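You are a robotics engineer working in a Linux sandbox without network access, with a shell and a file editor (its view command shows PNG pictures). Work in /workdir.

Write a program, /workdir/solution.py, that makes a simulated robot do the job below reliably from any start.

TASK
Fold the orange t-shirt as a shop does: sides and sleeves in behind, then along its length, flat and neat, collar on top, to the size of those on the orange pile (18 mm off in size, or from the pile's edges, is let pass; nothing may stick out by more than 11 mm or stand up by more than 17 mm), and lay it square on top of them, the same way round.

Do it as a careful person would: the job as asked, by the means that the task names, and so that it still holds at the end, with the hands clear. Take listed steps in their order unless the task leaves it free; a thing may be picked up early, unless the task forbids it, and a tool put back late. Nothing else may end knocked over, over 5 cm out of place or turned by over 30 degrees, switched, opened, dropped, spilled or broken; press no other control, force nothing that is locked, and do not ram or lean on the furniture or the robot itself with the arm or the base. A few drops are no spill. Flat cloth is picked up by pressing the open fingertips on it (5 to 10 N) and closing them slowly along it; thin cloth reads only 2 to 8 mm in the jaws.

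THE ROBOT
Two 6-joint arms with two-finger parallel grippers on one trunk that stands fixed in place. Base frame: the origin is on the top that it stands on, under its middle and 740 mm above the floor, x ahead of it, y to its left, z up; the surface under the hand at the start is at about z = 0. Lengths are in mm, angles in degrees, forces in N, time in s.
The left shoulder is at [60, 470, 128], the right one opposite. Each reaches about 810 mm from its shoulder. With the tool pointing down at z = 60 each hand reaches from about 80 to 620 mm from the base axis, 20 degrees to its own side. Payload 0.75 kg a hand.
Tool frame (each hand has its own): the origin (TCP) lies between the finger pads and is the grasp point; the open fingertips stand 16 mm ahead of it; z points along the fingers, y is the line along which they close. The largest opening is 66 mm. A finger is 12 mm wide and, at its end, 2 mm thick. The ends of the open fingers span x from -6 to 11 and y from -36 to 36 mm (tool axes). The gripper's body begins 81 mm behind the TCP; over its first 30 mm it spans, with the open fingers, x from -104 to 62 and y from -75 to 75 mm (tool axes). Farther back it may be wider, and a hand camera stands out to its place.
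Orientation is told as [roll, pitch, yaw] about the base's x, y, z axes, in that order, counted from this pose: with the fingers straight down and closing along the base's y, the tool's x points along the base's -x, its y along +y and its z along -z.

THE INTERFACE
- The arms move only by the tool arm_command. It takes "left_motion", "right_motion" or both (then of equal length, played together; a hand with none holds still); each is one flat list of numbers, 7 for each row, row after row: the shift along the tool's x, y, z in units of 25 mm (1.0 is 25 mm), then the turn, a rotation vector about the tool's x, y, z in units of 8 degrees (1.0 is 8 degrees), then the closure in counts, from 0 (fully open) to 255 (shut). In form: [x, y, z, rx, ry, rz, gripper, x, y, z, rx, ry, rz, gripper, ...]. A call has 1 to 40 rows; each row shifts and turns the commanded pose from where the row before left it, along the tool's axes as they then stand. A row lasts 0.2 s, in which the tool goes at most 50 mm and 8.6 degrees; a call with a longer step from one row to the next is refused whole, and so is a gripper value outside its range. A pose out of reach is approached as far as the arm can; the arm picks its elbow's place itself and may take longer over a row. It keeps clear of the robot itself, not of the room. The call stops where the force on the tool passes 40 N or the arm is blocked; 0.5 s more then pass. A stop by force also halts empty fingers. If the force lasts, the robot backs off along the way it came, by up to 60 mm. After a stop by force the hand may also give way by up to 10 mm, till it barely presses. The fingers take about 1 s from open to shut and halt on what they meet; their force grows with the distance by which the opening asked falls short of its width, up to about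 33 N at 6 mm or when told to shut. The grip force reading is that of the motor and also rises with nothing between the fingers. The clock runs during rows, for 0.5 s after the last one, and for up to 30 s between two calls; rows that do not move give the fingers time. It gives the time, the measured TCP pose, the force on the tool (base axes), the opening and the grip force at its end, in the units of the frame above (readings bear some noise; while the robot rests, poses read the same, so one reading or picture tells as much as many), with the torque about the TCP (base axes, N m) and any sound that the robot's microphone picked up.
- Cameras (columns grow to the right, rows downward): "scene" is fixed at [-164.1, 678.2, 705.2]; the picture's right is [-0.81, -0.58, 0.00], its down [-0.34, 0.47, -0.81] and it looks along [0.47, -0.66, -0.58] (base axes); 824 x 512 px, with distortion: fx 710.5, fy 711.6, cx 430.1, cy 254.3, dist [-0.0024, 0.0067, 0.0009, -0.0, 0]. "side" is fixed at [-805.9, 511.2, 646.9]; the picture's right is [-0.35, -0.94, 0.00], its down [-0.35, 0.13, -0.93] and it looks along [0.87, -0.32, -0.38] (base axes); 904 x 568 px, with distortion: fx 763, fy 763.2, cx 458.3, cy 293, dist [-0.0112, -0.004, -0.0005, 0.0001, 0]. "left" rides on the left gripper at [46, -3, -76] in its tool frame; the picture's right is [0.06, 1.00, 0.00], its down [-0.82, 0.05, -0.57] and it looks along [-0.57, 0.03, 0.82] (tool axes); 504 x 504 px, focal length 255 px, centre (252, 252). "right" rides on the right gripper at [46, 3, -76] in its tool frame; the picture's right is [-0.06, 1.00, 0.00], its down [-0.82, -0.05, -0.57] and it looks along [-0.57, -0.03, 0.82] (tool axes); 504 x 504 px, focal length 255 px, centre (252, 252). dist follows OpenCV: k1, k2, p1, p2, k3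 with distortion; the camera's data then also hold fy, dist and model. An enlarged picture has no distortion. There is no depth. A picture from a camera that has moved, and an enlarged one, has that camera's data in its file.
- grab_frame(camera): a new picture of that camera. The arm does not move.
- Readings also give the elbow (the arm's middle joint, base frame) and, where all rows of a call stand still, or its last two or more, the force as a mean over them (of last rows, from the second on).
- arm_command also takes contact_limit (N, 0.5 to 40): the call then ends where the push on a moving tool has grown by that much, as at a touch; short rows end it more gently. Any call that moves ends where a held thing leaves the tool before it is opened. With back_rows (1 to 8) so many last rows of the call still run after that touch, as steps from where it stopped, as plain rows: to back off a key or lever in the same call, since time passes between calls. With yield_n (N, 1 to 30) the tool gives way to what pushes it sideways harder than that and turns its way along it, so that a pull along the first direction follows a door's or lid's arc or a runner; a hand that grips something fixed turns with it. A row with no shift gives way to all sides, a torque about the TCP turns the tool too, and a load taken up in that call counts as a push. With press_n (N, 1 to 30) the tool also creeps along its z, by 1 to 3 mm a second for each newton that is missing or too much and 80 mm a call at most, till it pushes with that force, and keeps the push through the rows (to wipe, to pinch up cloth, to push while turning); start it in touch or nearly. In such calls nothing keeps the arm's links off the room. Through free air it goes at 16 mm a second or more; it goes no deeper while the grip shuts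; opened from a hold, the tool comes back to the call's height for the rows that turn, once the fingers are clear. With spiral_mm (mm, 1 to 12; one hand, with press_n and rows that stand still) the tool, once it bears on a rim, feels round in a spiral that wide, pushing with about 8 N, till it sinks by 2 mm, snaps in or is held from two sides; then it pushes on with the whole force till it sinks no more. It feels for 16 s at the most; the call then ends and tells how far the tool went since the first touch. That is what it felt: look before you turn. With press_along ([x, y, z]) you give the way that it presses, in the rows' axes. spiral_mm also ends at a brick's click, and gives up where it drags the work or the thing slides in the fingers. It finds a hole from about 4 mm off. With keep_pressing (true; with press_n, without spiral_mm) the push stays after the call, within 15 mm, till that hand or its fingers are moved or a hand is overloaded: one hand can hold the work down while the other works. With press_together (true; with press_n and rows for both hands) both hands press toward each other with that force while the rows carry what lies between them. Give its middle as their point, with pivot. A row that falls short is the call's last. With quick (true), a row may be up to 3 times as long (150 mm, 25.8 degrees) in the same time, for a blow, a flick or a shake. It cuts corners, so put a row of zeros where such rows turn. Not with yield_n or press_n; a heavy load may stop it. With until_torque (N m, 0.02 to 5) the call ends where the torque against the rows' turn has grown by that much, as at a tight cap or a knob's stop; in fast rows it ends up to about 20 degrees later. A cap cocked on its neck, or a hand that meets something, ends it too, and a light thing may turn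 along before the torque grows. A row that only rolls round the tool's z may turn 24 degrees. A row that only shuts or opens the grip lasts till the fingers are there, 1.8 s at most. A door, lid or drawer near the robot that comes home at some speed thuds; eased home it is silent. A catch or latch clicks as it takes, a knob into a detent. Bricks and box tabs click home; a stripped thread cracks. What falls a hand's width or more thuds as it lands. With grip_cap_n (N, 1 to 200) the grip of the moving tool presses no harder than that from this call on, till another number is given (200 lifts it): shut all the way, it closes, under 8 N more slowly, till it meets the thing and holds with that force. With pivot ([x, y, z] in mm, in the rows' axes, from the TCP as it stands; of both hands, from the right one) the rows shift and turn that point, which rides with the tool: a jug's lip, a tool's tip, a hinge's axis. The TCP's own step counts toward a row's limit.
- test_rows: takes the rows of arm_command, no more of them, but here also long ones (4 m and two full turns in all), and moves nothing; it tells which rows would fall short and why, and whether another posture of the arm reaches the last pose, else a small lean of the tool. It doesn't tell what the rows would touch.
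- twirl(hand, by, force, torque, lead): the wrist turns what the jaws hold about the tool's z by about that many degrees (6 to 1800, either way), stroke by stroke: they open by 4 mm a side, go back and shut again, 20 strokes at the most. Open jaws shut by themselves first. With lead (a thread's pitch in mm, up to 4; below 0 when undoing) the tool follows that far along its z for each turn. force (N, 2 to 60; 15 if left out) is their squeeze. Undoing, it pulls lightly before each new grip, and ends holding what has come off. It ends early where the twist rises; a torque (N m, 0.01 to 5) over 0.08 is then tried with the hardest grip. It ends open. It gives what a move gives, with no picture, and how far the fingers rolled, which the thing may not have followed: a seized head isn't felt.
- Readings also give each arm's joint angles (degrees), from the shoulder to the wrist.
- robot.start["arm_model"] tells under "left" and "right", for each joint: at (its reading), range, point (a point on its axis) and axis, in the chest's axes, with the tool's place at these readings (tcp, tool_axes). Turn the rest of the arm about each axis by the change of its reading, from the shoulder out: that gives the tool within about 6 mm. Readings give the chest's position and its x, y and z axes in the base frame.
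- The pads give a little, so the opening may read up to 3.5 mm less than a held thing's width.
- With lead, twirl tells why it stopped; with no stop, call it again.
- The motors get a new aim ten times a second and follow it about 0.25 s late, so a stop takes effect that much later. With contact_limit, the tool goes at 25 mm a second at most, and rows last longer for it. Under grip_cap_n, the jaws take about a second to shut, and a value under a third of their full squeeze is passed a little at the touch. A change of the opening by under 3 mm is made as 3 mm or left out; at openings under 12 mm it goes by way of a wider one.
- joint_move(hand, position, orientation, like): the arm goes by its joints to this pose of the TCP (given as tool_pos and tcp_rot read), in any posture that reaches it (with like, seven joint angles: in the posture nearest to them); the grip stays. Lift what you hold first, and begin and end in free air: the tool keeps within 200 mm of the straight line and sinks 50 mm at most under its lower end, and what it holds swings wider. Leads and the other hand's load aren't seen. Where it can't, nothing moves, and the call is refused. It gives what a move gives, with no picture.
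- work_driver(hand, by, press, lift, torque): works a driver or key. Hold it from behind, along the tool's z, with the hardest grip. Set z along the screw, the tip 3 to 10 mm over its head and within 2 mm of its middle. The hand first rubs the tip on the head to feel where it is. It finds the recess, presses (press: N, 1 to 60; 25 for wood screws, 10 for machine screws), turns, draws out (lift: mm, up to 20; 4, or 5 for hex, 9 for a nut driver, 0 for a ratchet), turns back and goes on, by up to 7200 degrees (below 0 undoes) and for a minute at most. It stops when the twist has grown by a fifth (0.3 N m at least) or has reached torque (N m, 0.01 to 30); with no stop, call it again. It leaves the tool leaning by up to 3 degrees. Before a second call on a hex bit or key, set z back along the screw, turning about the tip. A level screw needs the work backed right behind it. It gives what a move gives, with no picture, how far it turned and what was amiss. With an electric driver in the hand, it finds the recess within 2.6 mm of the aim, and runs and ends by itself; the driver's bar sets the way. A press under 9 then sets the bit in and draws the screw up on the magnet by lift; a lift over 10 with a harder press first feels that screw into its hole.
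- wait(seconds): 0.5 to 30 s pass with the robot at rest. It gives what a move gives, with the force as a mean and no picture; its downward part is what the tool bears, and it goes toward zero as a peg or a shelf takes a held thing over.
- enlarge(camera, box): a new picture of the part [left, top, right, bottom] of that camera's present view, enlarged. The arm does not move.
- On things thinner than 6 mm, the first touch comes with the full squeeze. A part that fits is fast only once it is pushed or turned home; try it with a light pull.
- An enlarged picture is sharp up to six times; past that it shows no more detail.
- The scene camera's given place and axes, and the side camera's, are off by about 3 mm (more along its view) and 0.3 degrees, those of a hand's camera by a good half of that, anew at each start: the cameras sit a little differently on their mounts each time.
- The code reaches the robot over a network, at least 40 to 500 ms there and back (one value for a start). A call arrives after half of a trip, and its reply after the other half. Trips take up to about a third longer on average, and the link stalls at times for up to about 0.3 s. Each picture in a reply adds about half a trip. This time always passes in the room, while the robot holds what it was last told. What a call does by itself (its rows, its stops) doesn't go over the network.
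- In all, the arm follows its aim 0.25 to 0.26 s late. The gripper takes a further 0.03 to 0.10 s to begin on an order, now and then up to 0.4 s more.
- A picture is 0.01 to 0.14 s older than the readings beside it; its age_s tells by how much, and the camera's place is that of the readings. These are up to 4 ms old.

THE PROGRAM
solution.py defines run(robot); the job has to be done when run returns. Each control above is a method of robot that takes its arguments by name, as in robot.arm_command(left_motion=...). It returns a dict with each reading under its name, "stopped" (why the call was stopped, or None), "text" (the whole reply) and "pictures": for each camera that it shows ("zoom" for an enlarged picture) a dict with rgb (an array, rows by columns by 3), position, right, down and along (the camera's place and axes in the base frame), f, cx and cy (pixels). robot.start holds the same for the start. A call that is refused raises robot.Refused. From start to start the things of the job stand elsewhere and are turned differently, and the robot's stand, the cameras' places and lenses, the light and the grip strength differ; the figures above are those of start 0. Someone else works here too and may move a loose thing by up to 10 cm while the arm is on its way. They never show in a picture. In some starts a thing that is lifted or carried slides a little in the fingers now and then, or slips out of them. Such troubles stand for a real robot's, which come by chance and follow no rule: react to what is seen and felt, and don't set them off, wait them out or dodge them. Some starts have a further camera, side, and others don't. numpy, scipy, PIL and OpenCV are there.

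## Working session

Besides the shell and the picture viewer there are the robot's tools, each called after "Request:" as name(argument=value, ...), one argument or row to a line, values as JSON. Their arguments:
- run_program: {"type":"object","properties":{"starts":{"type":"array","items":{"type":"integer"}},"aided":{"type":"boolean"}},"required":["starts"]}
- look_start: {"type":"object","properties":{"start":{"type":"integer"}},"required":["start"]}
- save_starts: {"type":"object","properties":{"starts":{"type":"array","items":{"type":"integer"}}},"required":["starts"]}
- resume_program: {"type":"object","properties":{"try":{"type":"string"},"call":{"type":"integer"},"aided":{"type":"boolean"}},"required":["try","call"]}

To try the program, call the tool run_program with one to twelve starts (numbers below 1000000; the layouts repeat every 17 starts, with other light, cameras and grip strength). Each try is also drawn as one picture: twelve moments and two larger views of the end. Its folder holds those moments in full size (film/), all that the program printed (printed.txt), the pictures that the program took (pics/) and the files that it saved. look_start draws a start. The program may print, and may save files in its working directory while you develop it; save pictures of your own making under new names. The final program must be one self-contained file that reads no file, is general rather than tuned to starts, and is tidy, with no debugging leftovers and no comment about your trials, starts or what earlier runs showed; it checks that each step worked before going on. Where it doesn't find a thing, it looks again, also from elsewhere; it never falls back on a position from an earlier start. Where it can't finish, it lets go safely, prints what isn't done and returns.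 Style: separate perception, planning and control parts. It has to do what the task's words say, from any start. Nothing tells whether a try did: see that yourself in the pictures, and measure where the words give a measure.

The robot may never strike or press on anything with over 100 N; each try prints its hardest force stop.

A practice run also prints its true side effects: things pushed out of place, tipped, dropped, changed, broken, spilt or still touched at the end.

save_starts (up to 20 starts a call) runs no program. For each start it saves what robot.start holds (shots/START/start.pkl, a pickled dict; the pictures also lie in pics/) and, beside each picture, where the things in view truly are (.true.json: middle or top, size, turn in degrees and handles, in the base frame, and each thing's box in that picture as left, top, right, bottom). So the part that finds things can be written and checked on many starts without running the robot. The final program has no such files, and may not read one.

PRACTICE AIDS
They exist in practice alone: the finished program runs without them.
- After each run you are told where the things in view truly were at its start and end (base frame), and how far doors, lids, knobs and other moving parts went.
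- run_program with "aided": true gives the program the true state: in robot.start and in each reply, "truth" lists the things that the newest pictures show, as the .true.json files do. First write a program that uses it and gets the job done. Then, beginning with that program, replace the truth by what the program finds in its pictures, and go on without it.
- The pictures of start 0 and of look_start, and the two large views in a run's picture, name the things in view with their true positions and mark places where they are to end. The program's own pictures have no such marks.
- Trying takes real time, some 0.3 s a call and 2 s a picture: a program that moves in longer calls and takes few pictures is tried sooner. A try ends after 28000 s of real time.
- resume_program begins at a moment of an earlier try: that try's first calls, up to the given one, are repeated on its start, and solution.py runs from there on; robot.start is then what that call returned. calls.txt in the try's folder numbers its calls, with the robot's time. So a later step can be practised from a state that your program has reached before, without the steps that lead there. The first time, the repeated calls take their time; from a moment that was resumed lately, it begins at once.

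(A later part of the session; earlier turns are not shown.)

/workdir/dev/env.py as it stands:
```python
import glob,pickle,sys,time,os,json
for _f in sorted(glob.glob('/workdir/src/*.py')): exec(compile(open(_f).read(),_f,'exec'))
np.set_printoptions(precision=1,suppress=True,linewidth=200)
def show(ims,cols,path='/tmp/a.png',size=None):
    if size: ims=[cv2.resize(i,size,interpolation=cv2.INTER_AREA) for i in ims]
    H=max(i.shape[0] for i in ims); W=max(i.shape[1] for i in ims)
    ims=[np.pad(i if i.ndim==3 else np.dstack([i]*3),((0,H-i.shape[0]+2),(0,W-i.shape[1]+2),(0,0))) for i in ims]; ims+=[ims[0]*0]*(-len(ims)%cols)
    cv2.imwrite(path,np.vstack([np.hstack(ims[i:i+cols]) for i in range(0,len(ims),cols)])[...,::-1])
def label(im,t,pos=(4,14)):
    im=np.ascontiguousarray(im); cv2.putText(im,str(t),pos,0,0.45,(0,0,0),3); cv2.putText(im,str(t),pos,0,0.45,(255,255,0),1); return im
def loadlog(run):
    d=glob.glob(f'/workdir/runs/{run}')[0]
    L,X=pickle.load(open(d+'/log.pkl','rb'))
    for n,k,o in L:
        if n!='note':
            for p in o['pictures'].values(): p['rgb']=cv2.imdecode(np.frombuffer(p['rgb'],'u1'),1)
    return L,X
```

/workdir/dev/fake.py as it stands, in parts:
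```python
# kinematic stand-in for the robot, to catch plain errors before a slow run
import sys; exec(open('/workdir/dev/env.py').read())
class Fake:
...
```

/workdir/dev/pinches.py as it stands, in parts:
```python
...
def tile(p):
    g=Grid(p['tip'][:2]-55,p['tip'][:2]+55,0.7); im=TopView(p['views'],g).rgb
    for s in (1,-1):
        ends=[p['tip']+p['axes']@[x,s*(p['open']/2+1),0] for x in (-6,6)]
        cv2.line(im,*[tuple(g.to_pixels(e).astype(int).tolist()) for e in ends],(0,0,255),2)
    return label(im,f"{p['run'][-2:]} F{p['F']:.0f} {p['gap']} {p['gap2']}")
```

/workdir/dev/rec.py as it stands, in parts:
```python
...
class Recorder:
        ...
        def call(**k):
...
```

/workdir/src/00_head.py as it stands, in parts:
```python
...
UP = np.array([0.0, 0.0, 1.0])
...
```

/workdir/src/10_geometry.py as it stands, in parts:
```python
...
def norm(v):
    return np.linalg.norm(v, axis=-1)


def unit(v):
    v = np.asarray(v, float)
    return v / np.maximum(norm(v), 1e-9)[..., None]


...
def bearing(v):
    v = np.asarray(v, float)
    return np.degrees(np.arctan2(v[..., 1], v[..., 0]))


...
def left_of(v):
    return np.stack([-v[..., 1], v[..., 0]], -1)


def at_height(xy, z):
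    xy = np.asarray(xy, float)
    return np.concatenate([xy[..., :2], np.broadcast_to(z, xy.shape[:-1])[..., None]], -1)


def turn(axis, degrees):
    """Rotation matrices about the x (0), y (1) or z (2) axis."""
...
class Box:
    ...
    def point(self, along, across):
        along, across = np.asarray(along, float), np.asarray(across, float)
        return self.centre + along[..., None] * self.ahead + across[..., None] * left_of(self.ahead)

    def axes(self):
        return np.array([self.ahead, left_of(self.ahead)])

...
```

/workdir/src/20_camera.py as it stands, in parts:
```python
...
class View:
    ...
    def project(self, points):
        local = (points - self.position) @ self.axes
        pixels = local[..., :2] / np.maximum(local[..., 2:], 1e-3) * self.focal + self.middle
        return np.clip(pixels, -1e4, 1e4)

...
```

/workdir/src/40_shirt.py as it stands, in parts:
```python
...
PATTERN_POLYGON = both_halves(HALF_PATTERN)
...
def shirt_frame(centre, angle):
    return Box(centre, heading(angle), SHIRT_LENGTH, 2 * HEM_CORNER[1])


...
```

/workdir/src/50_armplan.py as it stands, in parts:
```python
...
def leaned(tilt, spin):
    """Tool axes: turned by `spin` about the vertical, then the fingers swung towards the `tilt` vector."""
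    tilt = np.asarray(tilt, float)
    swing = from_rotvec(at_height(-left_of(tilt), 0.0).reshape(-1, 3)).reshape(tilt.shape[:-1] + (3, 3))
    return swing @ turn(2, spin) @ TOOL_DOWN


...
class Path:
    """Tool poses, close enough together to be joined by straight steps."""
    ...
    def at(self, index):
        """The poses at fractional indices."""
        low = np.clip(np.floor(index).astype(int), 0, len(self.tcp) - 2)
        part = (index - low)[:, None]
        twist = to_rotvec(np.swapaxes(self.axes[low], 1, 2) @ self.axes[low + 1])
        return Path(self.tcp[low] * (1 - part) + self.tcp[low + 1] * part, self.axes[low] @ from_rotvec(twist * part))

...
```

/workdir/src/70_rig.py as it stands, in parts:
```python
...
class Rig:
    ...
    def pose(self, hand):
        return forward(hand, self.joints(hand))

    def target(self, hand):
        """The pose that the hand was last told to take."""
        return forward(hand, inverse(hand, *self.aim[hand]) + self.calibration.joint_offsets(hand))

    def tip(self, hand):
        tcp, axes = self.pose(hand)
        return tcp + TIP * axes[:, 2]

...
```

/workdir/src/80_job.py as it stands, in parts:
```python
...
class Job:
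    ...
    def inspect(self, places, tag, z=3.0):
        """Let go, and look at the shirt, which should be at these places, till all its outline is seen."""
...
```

View /workdir/start0/pics/000_scene.png

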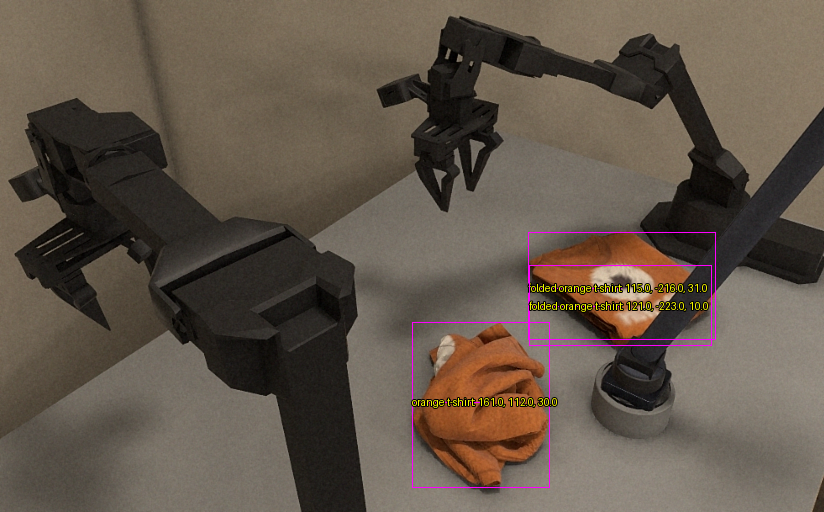

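```bash
mkdir -p /workdir/dev/sim; cd /workdir/dev/sim; cat > jit.py <<'E'
# tiny Python-AST -> x86-64 compiler: int64 and float32x4 values only
import ast, inspect, ctypes, mmap, struct, textwrap, collections, numpy as np
V,F,I='V','F','I'
RSP=4; ITMP=[0,1,2,6,7,8,9]; IVAR=[3,5,10,11,12,13,14]; CONST=15
class M:
    def __init__(s,base,disp=0,index=None,scale=0): s.base,s.disp,s.index,s.scale=base,disp,index,scale
def modrm(reg,rm):
    if not isinstance(rm,M): return bytes([0xC0|(reg&7)<<3|rm&7]),0,rm>>3
    ix=4 if rm.index is None else rm.index
    return bytes([0x80|(reg&7)<<3|4,rm.scale<<6|(ix&7)<<3|rm.base&7])+struct.pack('<i',rm.disp),ix>>3,rm.base>>3
class C:
    def __init__(s,fn):
        s.f=ast.parse(textwrap.dedent(inspect.getsource(fn))).body[0]; s.b=bytearray(); s.labels={}; s.fix=[]; s.n=0; s.consts=[]; s.t={}; s.loops=[]
        s.args=[(a.arg,a.annotation.id) for a in s.f.args.args]
        for a,k in s.args: s.t[a]={'int':'i','float':'v','vec':'v'}.get(k,k)
        s.use=collections.Counter(); s.scan(s.f.body,1); s.loc={}; off=0; iv=list(IVAR); vv=list(range(8,16))
        for name in sorted(s.t,key=lambda n:-s.use[n]):
            pool=vv if s.t[name]=='v' else iv
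            if pool: s.loc[name]=pool.pop()
            else: s.loc[name]=M(RSP,off); off+=16
        off+=8
        for r in(3,5,12,13,14,15): s.b+=(b'\x41' if r>7 else b'')+bytes([0x50|r&7])
        s.op(b'\x81',5,RSP); s.b+=struct.pack('<i',off); s.op(b'\x8b',CONST,6)
        for k,(a,_) in enumerate(s.args):
            s.op(b'\x8b',0,M(7,8*k))
            if s.t[a]=='v': s.vex(0x10,0,0,M(0)); s.setv(s.loc[a],0)
            else: s.op(b'\x89',0,s.loc[a])
        s.end=s.new(); s.block(s.f.body); s.put(s.end)
        s.op(b'\x81',0,RSP); s.b+=struct.pack('<i',off)
        for r in(15,14,13,12,5,3): s.b+=(b'\x41' if r>7 else b'')+bytes([0x58|r&7])
        s.b+=b'\xc3'
        for p,l in s.fix: s.b[p:p+4]=struct.pack('<i',s.labels[l]-p-4)
        s.mem=mmap.mmap(-1,len(s.b),prot=7); s.mem.write(bytes(s.b)); s.pool=np.array(s.consts+[(0,)*4],np.float32)
        s.call=ctypes.CFUNCTYPE(ctypes.c_int64,ctypes.c_void_p,ctypes.c_void_p)(ctypes.addressof(ctypes.c_char.from_buffer(s.mem)))
    def __call__(s,*a):
        assert len(a)==len(s.args); vals=[]; keep=[]
        for x,(n,k) in zip(a,s.args):
            if k=='int': vals.append(int(x))
            elif k in('float','vec'): x=np.full(4,x,np.float32) if k=='float' else np.array([x[0],x[1],x[2],0],np.float32); keep.append(x); vals.append(x.ctypes.data)
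            else:
                assert x.dtype==(np.int32 if k=='I' else np.float32) and x.flags.c_contiguous,n
                vals.append(x.ctypes.data)
        vals=np.array(vals,np.int64); return s.call(vals.ctypes.data,s.pool.ctypes.data)
    def scan(s,body,w):
        for n in body:
            if isinstance(n,ast.For):
                s.t[n.target.id]='i'; n.endvar='_e%d'%s.new(); s.t[n.endvar]='i'; s.use[n.target.id]+=w*16; s.scan(n.body,w*6)
            elif isinstance(n,ast.While): s.count(n.test,w*4); s.scan(n.body,w*4)
            elif isinstance(n,ast.If): s.count(n.test,w); s.scan(n.body,w*.6); s.scan(n.orelse,w*.6)
            else:
                if isinstance(n,ast.Assign) and isinstance(n.targets[0],ast.Name):
                    t=s.type(n.value); assert s.t.setdefault(n.targets[0].id,t)==t,ast.unparse(n)
                s.count(n,w)
    def count(s,n,w):
        for x in ast.walk(n):
            if isinstance(x,ast.Name): s.use[x.id]+=w
    def type(s,n):
        if isinstance(n,ast.Constant): return 'i' if isinstance(n.value,int) else 'v'
        if isinstance(n,ast.Name): return s.t[n.id]
        if isinstance(n,ast.BinOp):
            t=s.type(n.left); assert t==s.type(n.right),ast.unparse(n); return t
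        if isinstance(n,ast.UnaryOp): return s.type(n.operand)
        if isinstance(n,ast.Subscript): return 'i' if s.t[n.value.id]=='I' else 'v'
        if isinstance(n,ast.Call): return 'i' if n.func.id=='floor' else s.type(n.args[0]) if n.func.id in('min','max') else 'v'
        raise TypeError(ast.unparse(n))
    def new(s): s.n+=1; return s.n
    def put(s,l): s.labels[l]=len(s.b)
    def jump(s,l,cc=None): s.b+=b'\xe9' if cc is None else bytes([15,0x80|cc]); s.fix.append((len(s.b),l)); s.b+=bytes(4)
    def op(s,code,reg,rm,w=1):
        m,x,b=modrm(reg,rm); s.b+=bytes([0x40|w<<3|(reg>>3)<<2|x<<1|b])+code+m
    def vex(s,code,reg,v,rm,pp=0,mm=1,imm=None,w=0):
        m,x,b=modrm(reg,rm); s.b+=bytes([0xc4,(~((reg>>3)<<2|x<<1|b)&7)<<5|mm,w<<7|(~v&15)<<3|pp,code])+m+(b'' if imm is None else bytes([imm]))
    def setv(s,loc,r):
        if isinstance(loc,M): s.vex(0x11,r,0,loc)
        elif loc!=r: s.vex(0x10,loc,0,r)
    def const(s,*v):
        v=tuple(v*4 if len(v)==1 else v)
        if v not in s.consts: s.consts.append(v)
        return M(CONST,16*s.consts.index(v))
    def ireg(s,n,d,e,own=False):
        r=s.int(n,d,e)
        if isinstance(r,M) or (own and r!=ITMP[d]): s.op(b'\x8b',ITMP[d],r); r=ITMP[d]
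        return r
    def addr(s,n,d,e):
        k=s.t[n.value.id]; ix=n.slice; size=16 if k=='V' else 4; disp=0; assert s.type(ix)=='i',ast.unparse(n)
        if isinstance(ix,ast.BinOp) and isinstance(ix.op,ast.Add) and isinstance(ix.right,ast.Constant): disp=ix.right.value*size; ix=ix.left
        r=s.ireg(ix,d,e,k=='V')
        if k=='V': s.op(b'\x03',r,r)
        return M(s.ireg(n.value,d+1,e),disp,r,3 if k=='V' else 2)
    def int(s,n,d,e):
        T=ITMP[d]
        if isinstance(n,ast.Constant): s.op(b'\xc7',0,T); s.b+=struct.pack('<i',n.value); return T
        if isinstance(n,ast.Name): return s.loc[n.id]
        if isinstance(n,ast.Subscript): s.op(b'\x63',T,s.addr(n,d,e)); return T
        if isinstance(n,ast.UnaryOp): s.op(b'\xf7',3,s.ireg(n.operand,d,e,True)); return T
        if isinstance(n,ast.BinOp):
            s.ireg(n.left,d,e,True); o=type(n.op).__name__
            if o in('LShift','RShift'): s.op(b'\xc1',4 if o=='LShift' else 7,T); s.b.append(n.right.value)
            else: s.op(dict(Add=b'\x03',Sub=b'\x2b',Mult=b'\x0f\xaf',BitAnd=b'\x23',BitOr=b'\x0b',BitXor=b'\x33')[o],T,s.int(n.right,d+1,e))
            return T
        if n.func.id=='floor': s.vex(0x08,e,0,s.vec(n.args[0],d,e),1,3,9); s.vex(0x2c,T,0,e,2,w=1); return T
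        s.ireg(n.args[0],d,e,True); r=s.int(n.args[1],d+1,e); s.op(b'\x3b',T,r); s.op(b'\x0f\x4f' if n.func.id=='min' else b'\x0f\x4c',T,r); return T
    def vreg(s,n,d,e):
        r=s.vec(n,d,e)
        if isinstance(r,M): s.vex(0x10,e,0,r); r=e
        return r
    def vec(s,n,d,e):
        assert e<8 and s.type(n)=='v',ast.unparse(n)
        if isinstance(n,ast.Constant): return s.const(n.value)
        if isinstance(n,ast.Name): return s.loc[n.id]
        if isinstance(n,ast.Subscript):
            if s.t[n.value.id]=='V': s.vex(0x10,e,0,s.addr(n,d,e))
            else: s.vex(0x18,e,0,s.addr(n,d,e),1,2)
            return e
        if isinstance(n,ast.UnaryOp):
            if isinstance(n.operand,ast.Constant): return s.const(-n.operand.value)
            s.vex(0x59,e,s.vreg(n.operand,d,e),s.const(-1.)); return e
        if isinstance(n,ast.BinOp): f,A=type(n.op).__name__,[n.left,n.right]
        else: f,A=n.func.id,n.args
        two=dict(Add=0x58,Sub=0x5c,Mult=0x59,Div=0x5e,min=0x5d,max=0x5f)
        if f in two: a=s.vreg(A[0],d,e); s.vex(two[f],e,a,s.vec(A[1],d,e+1))
        elif f=='dot':
            a=s.vreg(A[0],d,e); s.vex(0x59,e,a,s.vec(A[1],d,e+1)); s.vex(0xc6,e+1,e,e,imm=0xb1); s.vex(0x58,e,e,e+1); s.vex(0xc6,e+1,e,e,imm=0x4e); s.vex(0x58,e,e,e+1)
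        elif f=='cross':
            assert e<5; a=s.vreg(A[0],d,e); b=s.vreg(A[1],d,e+1); s.vex(0xc6,e+2,b,b,imm=0xc9); s.vex(0x59,e+2,e+2,a); s.vex(0xc6,e+3,a,a,imm=0xc9); s.vex(0x59,e+3,e+3,b)
            s.vex(0x5c,e,e+2,e+3); s.vex(0xc6,e,e,e,imm=0xc9)
        elif f=='sqrt': s.vex(0x51,e,0,s.vec(A[0],d,e))
        elif f=='abs': a=s.vreg(A[0],d,e); s.vex(0x59,e+1,a,s.const(-1.)); s.vex(0x5f,e,a,e+1)
        elif f in('X','Y','Z'): a=s.vreg(A[0],d,e); s.vex(0xc6,e,a,a,imm=0x55*'XYZ'.index(f))
        elif f=='vec': return s.const(*[float(ast.literal_eval(x)) for x in A],0.)
        elif f=='real': r=s.ireg(A[0],d,e); s.vex(0x57,e,e,e); s.vex(0x2a,e,e,r,2,w=1); s.vex(0xc6,e,e,e,imm=0)
        else: raise NameError(f)
        return e
    def cond(s,n,label,when):
        if isinstance(n,ast.BoolOp):
            if isinstance(n.op,ast.Or)==when:
                for v in n.values: s.cond(v,label,when)
            else:
                skip=s.new()
                for v in n.values[:-1]: s.cond(v,skip,not when)
                s.cond(n.values[-1],label,when); s.put(skip)
            return
        assert len(n.ops)==1; o=type(n.ops[0]).__name__; t=s.type(n.left); assert t==s.type(n.comparators[0]),ast.unparse(n)
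        if t=='i': a=s.ireg(n.left,0,0); s.op(b'\x3b',a,s.int(n.comparators[0],1,0)); cc=dict(Lt=12,GtE=13,LtE=14,Gt=15,Eq=4,NotEq=5)[o]
        else: a=s.vreg(n.left,0,0); s.vex(0x2e,a,0,s.vec(n.comparators[0],0,1)); cc=dict(Lt=2,GtE=3,LtE=6,Gt=7,Eq=4,NotEq=5)[o]
        s.jump(label,cc if when else cc^1)
    def assign(s,t,val):
        k=s.type(t); assert k==s.type(val),ast.unparse(val)
        if k=='i':
            r=s.ireg(val,0,0)
            if isinstance(t,ast.Name): s.op(b'\x89',r,s.loc[t.id])
            else: s.op(b'\x89',r,s.addr(t,1,0),w=0)
        else:
            r=s.vreg(val,0,0)
            if isinstance(t,ast.Name): s.setv(s.loc[t.id],r)
            else: s.vex(0x11,r,0,s.addr(t,0,1),0 if s.t[t.value.id]=='V' else 2)
    def block(s,body):
        for n in body:
            if isinstance(n,ast.Assign): s.assign(n.targets[0],n.value)
            elif isinstance(n,ast.AugAssign): s.assign(n.target,ast.BinOp(n.target,n.op,n.value))
            elif isinstance(n,ast.If):
                a,b=s.new(),s.new(); s.cond(n.test,a,False); s.block(n.body)
                if n.orelse: s.jump(b)
                s.put(a); s.block(n.orelse); s.put(b)
            elif isinstance(n,(ast.For,ast.While)):
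                top,nxt,out=s.new(),s.new(),s.new(); test=getattr(n,'test',None)
                if test is None:
                    A=n.iter.args; A=[ast.Constant(0)]+A if len(A)==1 else A; end=ast.Name(n.endvar); s.assign(n.target,A[0]); s.assign(end,A[1]); test=ast.Compare(n.target,[ast.Lt()],[end])
                s.put(top); s.cond(test,out,False); s.loops.append((nxt,out)); s.block(n.body); s.loops.pop(); s.put(nxt)
                if isinstance(n,ast.For): s.assign(n.target,ast.BinOp(n.target,ast.Add(),A[2] if len(A)>2 else ast.Constant(1)))
                s.jump(top); s.put(out)
            elif isinstance(n,ast.Continue): s.jump(s.loops[-1][0])
            elif isinstance(n,ast.Break): s.jump(s.loops[-1][1])
            elif isinstance(n,ast.Return): s.ireg(n.value,0,0,True); s.jump(s.end)
            else: raise SyntaxError(ast.unparse(n))
jit=C
E
cat > kernels.py <<'E'
from jit import jit,V,F,I
@jit
def broad(n:int,x:V,v:V,rest:V,nt:int,tri:I,cen:V,rcen:V,head:I,nxt:I,cell:I,pairs:I,side:F,most:int,thick:float,horizon:float,size:float):
    inv=1.0/size
    for t in range(nt):
        p=(x[tri[3*t]]+x[tri[3*t+1]]+x[tri[3*t+2]])*0.3333333
        cen[t]=p; p=p*inv
        h=(floor(X(p))+(floor(Y(p))<<6)+(floor(Z(p))<<12))&262143
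        cell[t]=h; nxt[t]=head[h]; head[h]=t
    m=0; far=size*size
    for i in range(n):
        p=x[i]; q=p*inv
        h=floor(X(q))+(floor(Y(q))<<6)+(floor(Z(q))<<12)
        for dz in range(-4096,4097,4096):
            for dy in range(-64,65,64):
                for k in range(h+dz+dy-1,h+dz+dy+2):
                    u=head[k&262143]
                    while u>=0:
                        t=u; u=nxt[t]; r=p-cen[t]
                        if dot(r,r)>far: continue
                        r=rest[i]-rcen[t]
                        if dot(r,r)<far*1.3: continue
                        a=tri[3*t]; e1=x[tri[3*t+1]]-x[a]; e2=x[tri[3*t+2]]-x[a]; r=p-x[a]
                        nn=cross(e1,e2); l2=1.0/(dot(nn,nn)+1e-6); d=dot(r,nn)*sqrt(l2)
                        q=v[i]-v[a]; go=sqrt(dot(q,q))*horizon+0.6
                        if abs(d)>thick+go: continue
                        b1=dot(cross(r,e2),nn)*l2; b2=dot(cross(e1,r),nn)*l2
                        if min(min(b1,b2),1.0-b1-b2)<-0.12-go*0.1: continue
                        if m<most:
                            pairs[2*m]=i; pairs[2*m+1]=3*t
                            if d>0.0: side[m]=1.0
                            else: side[m]=-1.0
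                            m+=1
    for t in range(nt): head[cell[t]]=-1
    return m
@jit
def advance(n:int,x:V,v:V,xp:V,w:F,nh:int,hinge:I,hk:F,dt:float,drag:float,lag:float):
    for i in range(n): xp[i]=x[i]+v[i]*lag
    for k in range(0,4*nh,4):
        a=hinge[k]; b=hinge[k+1]; c=hinge[k+2]; d=hinge[k+3]
        ka=hk[k]; kb=hk[k+1]; kc=hk[k+2]; kd=hk[k+3]; o=xp[a]
        f=((xp[b]-o)*kb+(xp[c]-o)*kc+(xp[d]-o)*kd)*dt
        v[a]-=f*(ka*w[a]); v[b]-=f*(kb*w[b]); v[c]-=f*(kc*w[c]); v[d]-=f*(kd*w[d])
    g=vec(0,0,-9810)*dt; keep=1.0-drag*dt
    for i in range(n):
        xp[i]=x[i]
        if w[i]>0.0: v[i]=v[i]*keep+g
        x[i]+=v[i]*dt
    return 0
@jit
def stretch(x:V,w:F,ne:int,edge:I,ek:F):
    for k in range(0,2*ne,2):
        a=edge[k]; b=edge[k+1]; wa=w[a]; wb=w[b]; d=x[b]-x[a]
        d=d*((1.0-ek[k]/sqrt(dot(d,d)+1e-6))/(wa+wb+ek[k+1]))
        x[a]+=d*wa; x[b]-=d*wb
    return 0
@jit
def narrow(x:V,xp:V,w:F,tri:I,m:int,pairs:I,side:F,thick:float,mu:float):
    for k in range(m):
        i=pairs[2*k]; t=pairs[2*k+1]; a=tri[t]; b=tri[t+1]; c=tri[t+2]
        e1=x[b]-x[a]; e2=x[c]-x[a]; r=x[i]-x[a]; nn=cross(e1,e2); l2=1.0/(dot(nn,nn)+1e-6)
        u=nn*(sqrt(l2)*side[k]); d=thick-dot(r,u)
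        if d<0.0: continue
        b1=dot(cross(r,e2),nn)*l2; b2=dot(cross(e1,r),nn)*l2; b0=1.0-b1-b2
        if min(min(b1,b2),b0)<-0.12: continue
        r=x[i]-xp[i]-(x[a]-xp[a])*b0-(x[b]-xp[b])*b1-(x[c]-xp[c])*b2
        s=dot(r,u); d=min(d,max(-s,0.0)+0.02); r=r-u*s
        r=(u*d-r*min(1.0,mu*d/sqrt(dot(r,r)+1e-12)))/(w[i]+w[a]*b0*b0+w[b]*b1*b1+w[c]*b2*b2+0.02)
        x[i]+=r*w[i]; x[a]-=r*(w[a]*b0); x[b]-=r*(w[b]*b1); x[c]-=r*(w[c]*b2)
    return 0
@jit
def solids(n:int,x:V,xp:V,w:F,nb:int,box:V,dt:float):
    # rounded boxes: centre, three axes, half sizes, (radius, friction, bound^2), velocity
    for k in range(0,7*nb,7):
        c=box[k]; o=box[k+5]; bound=Z(o)
        for i in range(n):
            r=x[i]-c
            if dot(r,r)>bound or w[i]==0.0: continue
            p=dot(r,box[k+1])*vec(1,0,0)+dot(r,box[k+2])*vec(0,1,0)+dot(r,box[k+3])*vec(0,0,1)
            p=p-max(min(p,box[k+4]),-box[k+4]); l=sqrt(dot(p,p)); d=X(o)-l
            if d<0.0 or l<1e-4: continue
            u=(X(p)*box[k+1]+Y(p)*box[k+2]+Z(p)*box[k+3])/l
            r=x[i]-xp[i]-box[k+6]*dt; s=dot(r,u); d=min(d,max(-s,0.0)+0.03); r=r-u*s
            x[i]+=u*d-r*min(1.0,Y(o)*d/sqrt(dot(r,r)+1e-12))
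        box[k]=c+box[k+6]*dt
    return 0
@jit
def finish(n:int,x:V,v:V,xp:V,w:F,dt:float,half:float,mu:float):
    inv=1.0/dt
    for i in range(n):
        if w[i]==0.0: continue
        d=half-Z(x[i])
        if d>0.0:
            r=(x[i]-xp[i])*vec(1,1,0)
            x[i]+=vec(0,0,1)*d-r*min(1.0,mu*d/sqrt(dot(r,r)+1e-12))
        v[i]=(x[i]-xp[i])*inv
    return 0
@jit
def raster(nt:int,tri:I,p:V,attr:V,W:int,H:int,depth:F,out:V,which:I):
    # p: pixel x, pixel y, 1/depth
    for t in range(nt):
        a=p[tri[3*t]]; b=p[tri[3*t+1]]; c=p[tri[3*t+2]]; lo=min(min(a,b),c); hi=max(max(a,b),c)
        if Z(lo)<=0.0: continue
        area=Z(cross(b-a,c-a))
        if abs(area)<1e-6: continue
        for y in range(max(floor(Y(lo)),0),min(floor(Y(hi))+2,H)):
            for x in range(max(floor(X(lo)),0),min(floor(X(hi))+2,W)):
                r=real(x)*vec(1,0,0)+real(y)*vec(0,1,0)-a
                b1=Z(cross(r,c-a))/area; b2=Z(cross(b-a,r))/area; b0=1.0-b1-b2
                if min(min(b1,b2),b0)<-1e-4: continue
                b0=b0*Z(a); b1=b1*Z(b); b2=b2*Z(c); z=b0+b1+b2; k=y*W+x
                if z>depth[k]:
                    depth[k]=z; out[k]=(attr[tri[3*t]]*b0+attr[tri[3*t+1]]*b1+attr[tri[3*t+2]]*b2)/z
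                    if area>0.0: which[k]=2*t
                    else: which[k]=2*t+1
    return 0
E
cat > cloth.py <<'E'
import sys; sys.path.insert(0,'/workdir/dev/sim'); exec(open('/workdir/dev/env.py').read())
import kernels as K, copy
from scipy.spatial import Delaunay
f32=lambda a:np.ascontiguousarray(a,np.float32); i32=lambda a:np.ascontiguousarray(a,np.int32)
def v4(a): a=np.asarray(a,float); return f32(np.concatenate([a,np.zeros(a.shape[:-1]+(4-a.shape[-1],))],-1))
@cache
def mesh(h):
    poly=np.array([(-242,168),(34,168),(24,207),(116,265),(194,149),(242,56),(231,32),(227,10)],float); poly=np.vstack([poly*[1,-1],poly[::-1]])
    B=np.vstack([np.linspace(a,b,max(1,round(norm(b-a)/h))+1)[:-1] for a,b in zip(poly,np.roll(poly,-1,0))])
    inside=lambda P:np.array([cv2.pointPolygonTest(f32(poly),tuple(map(float,p)),True) for p in P])
    ij=np.mgrid[0:70,-40:41].reshape(2,-1).T; G=ij*[276/round(276/h),168/round(168/h)]+[-242,0]; k=inside(G)>0.55*h; G,ij=G[k],ij[k]
    P=np.vstack([G,B]); J=P.copy(); J[:len(G),0]+=0.02*(1-2*(ij[:,0]%2))*(ij[:,1]%2); J[:len(G),1]+=0.02*(1-2*(ij[:,1]%2))*(ij[:,0]%2)
    T=Delaunay(J).simplices; T=T[inside(P[T].mean(1))>0.5]
    cr=lambda a,b:a[...,0]*b[...,1]-a[...,1]*b[...,0]
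    A=cr(P[T[:,1]]-P[T[:,0]],P[T[:,2]]-P[T[:,0]])/2; T[A<0]=T[A<0][:,::-1]; A=abs(A)
    mass=np.bincount(T.ravel(),np.repeat(A/3,3)); opp={}
    for t,(a,b,c) in enumerate(T):
        for e in((a,b,c),(b,c,a),(c,a,b)): opp.setdefault(tuple(sorted(e[:2])),[]).append((e[2],A[t]))
    E=np.array(sorted(opp)); E=E[np.random.default_rng(0).permutation(len(E))]; H=[];HK=[]
    cot=lambda a,b:a@b/abs(cr(a,b))
    for (a,b),o in opp.items():
        if len(o)==2:
            c,d=o[0][0],o[1][0]; e0=P[b]-P[a]; c1,c2,c3,c4=cot(e0,P[c]-P[a]),cot(e0,P[d]-P[a]),cot(-e0,P[c]-P[b]),cot(-e0,P[d]-P[b])
            H.append((a,b,c,d)); HK.append(np.array([c3+c4,c1+c2,-c1-c3,-c2-c4])/np.sqrt(o[0][1]+o[1][1]))
    H,HK=np.array(H),np.array(HK); HK/=np.sqrt(np.sum(np.sum(HK*(P[H][...,0]**2/2),1)**2)/A.sum())
    rim=np.array([len(opp[tuple(e)])==1 for e in E])
    return P,T,E,H,HK,mass,rim,len(G)
class Cloth:
    def __init__(s,h=10.5,c=11.,thick=2.2,mu_table=0.6,mu_self=0.6,mu_pile=0.8,drag=3.,shear=6.,dt=1/1400):
        s.__dict__.update(locals()); del s.__dict__['s']
        s.P,T,E,H,HK,mass,rim,s.inner=mesh(h); s.n=len(s.P); m0=np.median(mass); s.w0=f32(m0/mass); s.w=s.w0.copy()
        s.tri=i32(T); s.edge=i32(E); s.hinge=i32(H); s.hk=f32(HK*np.sqrt(9810*c**3/m0)); d=s.P[E[:,1]]-s.P[E[:,0]]
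        s.ek=f32(np.column_stack([norm(d),np.where((np.abs(d).min(1)>0.8*h)&~rim,shear,1e-6)]))
        s.rest=v4(s.P); s.rcen=v4(s.P[T].mean(1)); s.cen=s.rcen.copy(); s.x=v4(at_height(s.P,thick/2)); s.v=s.x*0; s.xp=s.x.copy()
        s.head=np.full(262144,-1,np.int32); s.nxt=np.zeros(len(T),np.int32); s.cell=s.nxt.copy(); s.pairs=np.zeros((60000,2),np.int32); s.side=np.zeros(60000,np.float32)
        s.boxes=np.zeros((0,7,4),np.float32); s.pile=None; s.fixed=[]; s.grips={}; s.t=0; s.pose={}; s.film=None
    def place(s,frame,face_up=True):
        s.x[:,:3]=at_height(frame.point(s.P[:,0],s.P[:,1]*(1 if face_up else -1)),s.thick/2); s.v[:]=0; return s
    def copy(s): return copy.deepcopy(s)
    @property
    def X(s): return s.x[:,:3].astype(float)
    def solid(s,centre,axes,half,radius,mu,vel=(0,0,0)):
        return v4([centre,*np.asarray(axes).T,np.maximum(np.asarray(half,float)-radius,0),(radius+s.thick/2,mu,(norm(np.asarray(half,float))+5)**2),vel])
    def frame(s,targets=(),moving=(),T=0.01):
        "targets: (indices, places) to be reached after T"
        s.w[:]=s.w0
        for idx,P in targets: s.w[idx]=0; s.v[idx,:3]=(P-s.x[idx,:3])/T
        B=list(s.fixed)+list(moving)
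        if s.pile is not None: B.append(s.solid(at_height(s.pile.centre,10.),turn(2,bearing(s.pile.ahead)),(122,107.5,31),8.,s.mu_pile))
        B=f32(B) if B else None; steps=round(T/s.dt); dt=T/steps
        for k in range(steps):
            if k%7==0: s.m=K.broad(s.n,s.x,s.v,s.rest,len(s.tri),s.tri,s.cen,s.rcen,s.head,s.nxt,s.cell,s.pairs,s.side,len(s.side),s.thick,8*dt,s.h*1.12)
            K.advance(s.n,s.x,s.v,s.xp,s.w,len(s.hinge),s.hinge,s.hk,dt,s.drag,0.004)
            K.stretch(s.x,s.w,len(s.edge),s.edge,s.ek)
            K.narrow(s.x,s.xp,s.w,s.tri,s.m,s.pairs,s.side,s.thick,s.mu_self)
            if B is not None: K.solids(s.n,s.x,s.xp,s.w,len(B),B,dt)
            K.finish(s.n,s.x,s.v,s.xp,s.w,dt,s.thick/2,s.mu_table)
        s.t+=T
        if s.film is not None and s.t>=s.film[0]: s.film[0]+=s.film[1]; s.film.append(s.X)
    def settle(s,most=1.2):
        for k in range(int(most/0.01)):
            s.frame([s.held(h) for h in s.grips])
            if k>15 and np.percentile(norm(s.v),99)<4: break
    # ---- pinches: tip = middle between the fingertips, axes = tool axes
    def grab(s,hand,tip,axes,opening):
        u=unit(axes[:2,1]); d=s.X-tip; along=d[:,:2]@u; aside=d[:,:2]@left_of(u)
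        idx=np.nonzero((abs(along)<opening/2+3)&(abs(aside)<8)&(s.x[:,2]<tip[2]+45)&(s.x[:,2]>tip[2]-14))[0]; layers=[]
        if len(idx):
            from scipy.sparse.csgraph import connected_components
            D=norm(s.P[idx][:,None]-s.P[idx]); lab=connected_components((D<1.6*s.h)&(norm(d[idx][:,None,:2]-d[idx][:,:2])>0.55*D))[1]
            layers=[idx[lab==k] for k in range(lab.max()+1)]; layers=sorted([l for l in layers if np.ptp(along[l])>0.3*opening],key=lambda l:s.x[l,2].mean())
        if not layers: return 0
        idx=np.concatenate(layers); lev=np.concatenate([[k]*len(l) for k,l in enumerate(layers)])
        up=UP@axes; side=at_height(left_of(u),0.)@axes
        s.grips[hand]=dict(idx=idx,lev=lev,along=along[idx],aside=aside[idx],first=d[idx]@axes,opening=opening,gap=opening,up=up,side=side,n=len(layers),base=min(s.x[idx,2].min()-tip[2],3.))
        s.pose[hand]=tip,axes; return len(layers)
    def held(s,hand):
        g=s.grips[hand]; tip,axes=s.pose[hand]; R=g['opening']/2; half=np.maximum(g['gap']/2,s.thick*(0.5+g['lev']*0.8)); a=np.clip(g['along']/R,-1,1)
        y=a*half*(1+0.6*(1-abs(a))*(1-half/R))+(g['along']-a*R); z=(1-abs(a))*np.sqrt(np.maximum(R*R-half**2,0))+g['lev']*s.thick*0.8+g['base']
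        P=y[:,None]*[0,1,0]+z[:,None]*g['up']+g['aside'][:,None]*g['side']; k=min(1,(1-g['gap']/g['opening'])*2.5)
        return g['idx'],tip+(g['first']*(1-k)+P*k)@axes.T
    def pinch(s,poses,opening=33.):
        got={h:s.grab(h,*p,opening) for h,p in poses.items()}
        for k in range(40):
            for h in poses:
                if h in s.grips: s.grips[h]['gap']=opening*(1-(k+1)/40)
            s.frame([s.held(h) for h in s.grips])
        return got
    def move(s,routes,speed=200.,axes=None):
        "routes: fingertip polylines of equal count; axes: optional tool axes at their points"
        R={h:np.asarray(r,float) for h,r in routes.items() if h in s.grips}
        if not R: return
        run=np.r_[0,np.cumsum(np.max([norm(np.diff(r,axis=0)) for r in R.values()],0)+1e-3)]; n=max(int(run[-1]/speed/0.01),20)
        ix=ndimage.uniform_filter1d(np.r_[[0]*12,np.linspace(0,run[-1],n),[run[-1]]*12],25,mode='nearest'); ix=np.interp(ix,run,np.arange(len(run)))
        paths={h:Path(r,np.broadcast_to(axes[h] if axes else s.pose[h][1],(len(r),3,3))).at(ix) for h,r in R.items()}
        for p in paths.values(): p.tcp=ndimage.uniform_filter1d(np.vstack([[p.tcp[0]]*8,p.tcp,[p.tcp[-1]]*8]),15,axis=0,mode='nearest')[8:-8]
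        for k in range(len(ix)):
            for h,p in paths.items(): s.pose[h]=p.tcp[k],p.axes[k]
            s.frame([s.held(h) for h in s.grips])
    def release(s,*hands):
        for h in hands or list(s.grips): s.grips.pop(h,None)
        s.settle()
# ---------- pictures
TEX=np.zeros((600,600,3),np.uint8); TEX[:]=(205,105,45); BACK=TEX.copy(); BACK[:]=(190,92,40)
cv2.circle(TEX,(300,185),47,(225,220,205),-1); cv2.circle(TEX,(300,185),13,(70,65,70),-1)
_t=np.zeros((30,215),np.uint8); cv2.putText(_t,'PHOTO CAMP',(2,26),0,1.08,255,5); TEX[252:278,225:375][cv2.resize(_t,(150,26))>110]=(225,220,205)
def draw_mesh(P,attr,tri,buf):
    K.raster(len(tri),tri,v4(P),v4(attr),buf[0].shape[1],buf[0].shape[0],*buf)
def render(s,project,size,X=None,mark=True,ground=(150,150,150)):
    X=s.X if X is None else X; W,H=size; buf=np.zeros((H,W),np.float32),np.zeros((H,W,4),np.float32),np.full((H,W),-1,np.int32)
    n=np.cross(X[s.tri[:,1]]-X[s.tri[:,0]],X[s.tri[:,2]]-X[s.tri[:,0]]); vn=unit(np.column_stack([np.bincount(s.tri.ravel(),np.repeat(n[:,k],3)) for k in range(3)]))
    im=np.zeros((H,W,3),np.uint8); im[:]=ground
    def paint(front,back):
        k=buf[2]>=0; a=buf[1][k]; r,c=np.clip(300-a[:,0],0,599).astype(int),np.clip(300-a[:,1],0,599).astype(int)
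        im[k]=np.where((buf[2][k]%2==1)[:,None],front[r,c],back[r,c])*a[:,2:3]; buf[2][:]=-1
    if s.pile is not None:
        loc=np.array([(1,1),(-1,1),(-1,-1),(1,-1)])*[120.,106.]; Q=s.pile.point(*loc.T)
        draw_mesh(project(at_height(Q,40.)),at_height(loc+[121,0],0.85),i32([(0,1,2),(0,2,3)]),buf)
        draw_mesh(project(np.vstack([at_height(Q,40.),at_height(Q,0.)])),np.tile([-200,0,0.6],(8,1)),i32([t for k in range(4) for t in((k,(k+1)%4,k+4),((k+1)%4,(k+1)%4+4,k+4))]),buf); paint(TEX,TEX)
    draw_mesh(project(X),np.column_stack([s.P,0.45+0.55*abs(vn@unit([0.35,0.3,0.9]))]),s.tri,buf)
    if mark:
        k=buf[2]>=0; rimd=RIM[np.clip(300-buf[1][...,0],0,599).astype(int),np.clip(300-buf[1][...,1],0,599).astype(int)]; buf[1][k&rimd,2]*=0.45
    paint(TEX,BACK if not mark else BACK[...,::-1]); return im
RIM=cv2.polylines(np.zeros((600,600),np.uint8),[np.round(300-PATTERN_POLYGON[:,::-1]).astype(np.int32)],True,1,5)>0
def ortho(s,centre,span=620,px=380,az=0.,el=90.,X=None):
    "az: the bearing that points up in the picture; el<0 looks from below"
    a,e=np.radians([az,el]); f=np.array([np.cos(a),np.sin(a),0]); right=np.array([f[1],-f[0],0]); up=f*np.sin(e)+UP*np.cos(e); toward=np.cross(right,up); c=np.r_[centre,0][:3]
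    return render(s,lambda P:np.column_stack([px/2+(P-c)@right*px/span,px/2-(P-c)@up*px/span,1+(P-c)@toward/1e4]),(px,px),X)
E
cat > t1.py <<'E'
exec(open('/workdir/dev/sim/cloth.py').read())
c=Cloth(); print(c.n,len(c.edge)); fr=shirt_frame(np.zeros(2),0.)
t=time.time(); A=leaned(np.zeros(2),0.)
print(c.pinch({'left':(np.array([205,105,0.]),A),'right':(np.array([-232,105,0.]),A)}))
c.film=[c.t,0.6]
c.move({h:[p[0],p[0]+[0,-380,400],p[0]+[0,0,12]] for h,p in c.pose.items()}); c.release(); print(c.t,time.time()-t,c.m,c.X[:,2].max())
show([ortho(c,[0,-50,100],800,300,20,25,X) for X in c.film[2:]]+[ortho(c,[0,0],620,300),ortho(c,[0,0],620,300,el=-90)],5)
E
python3 t1.py
```

```text
1635 4732
{'left': 1, 'right': 1}
6.359999999999909 1.8711066246032715 1084 11.578822135925293
```

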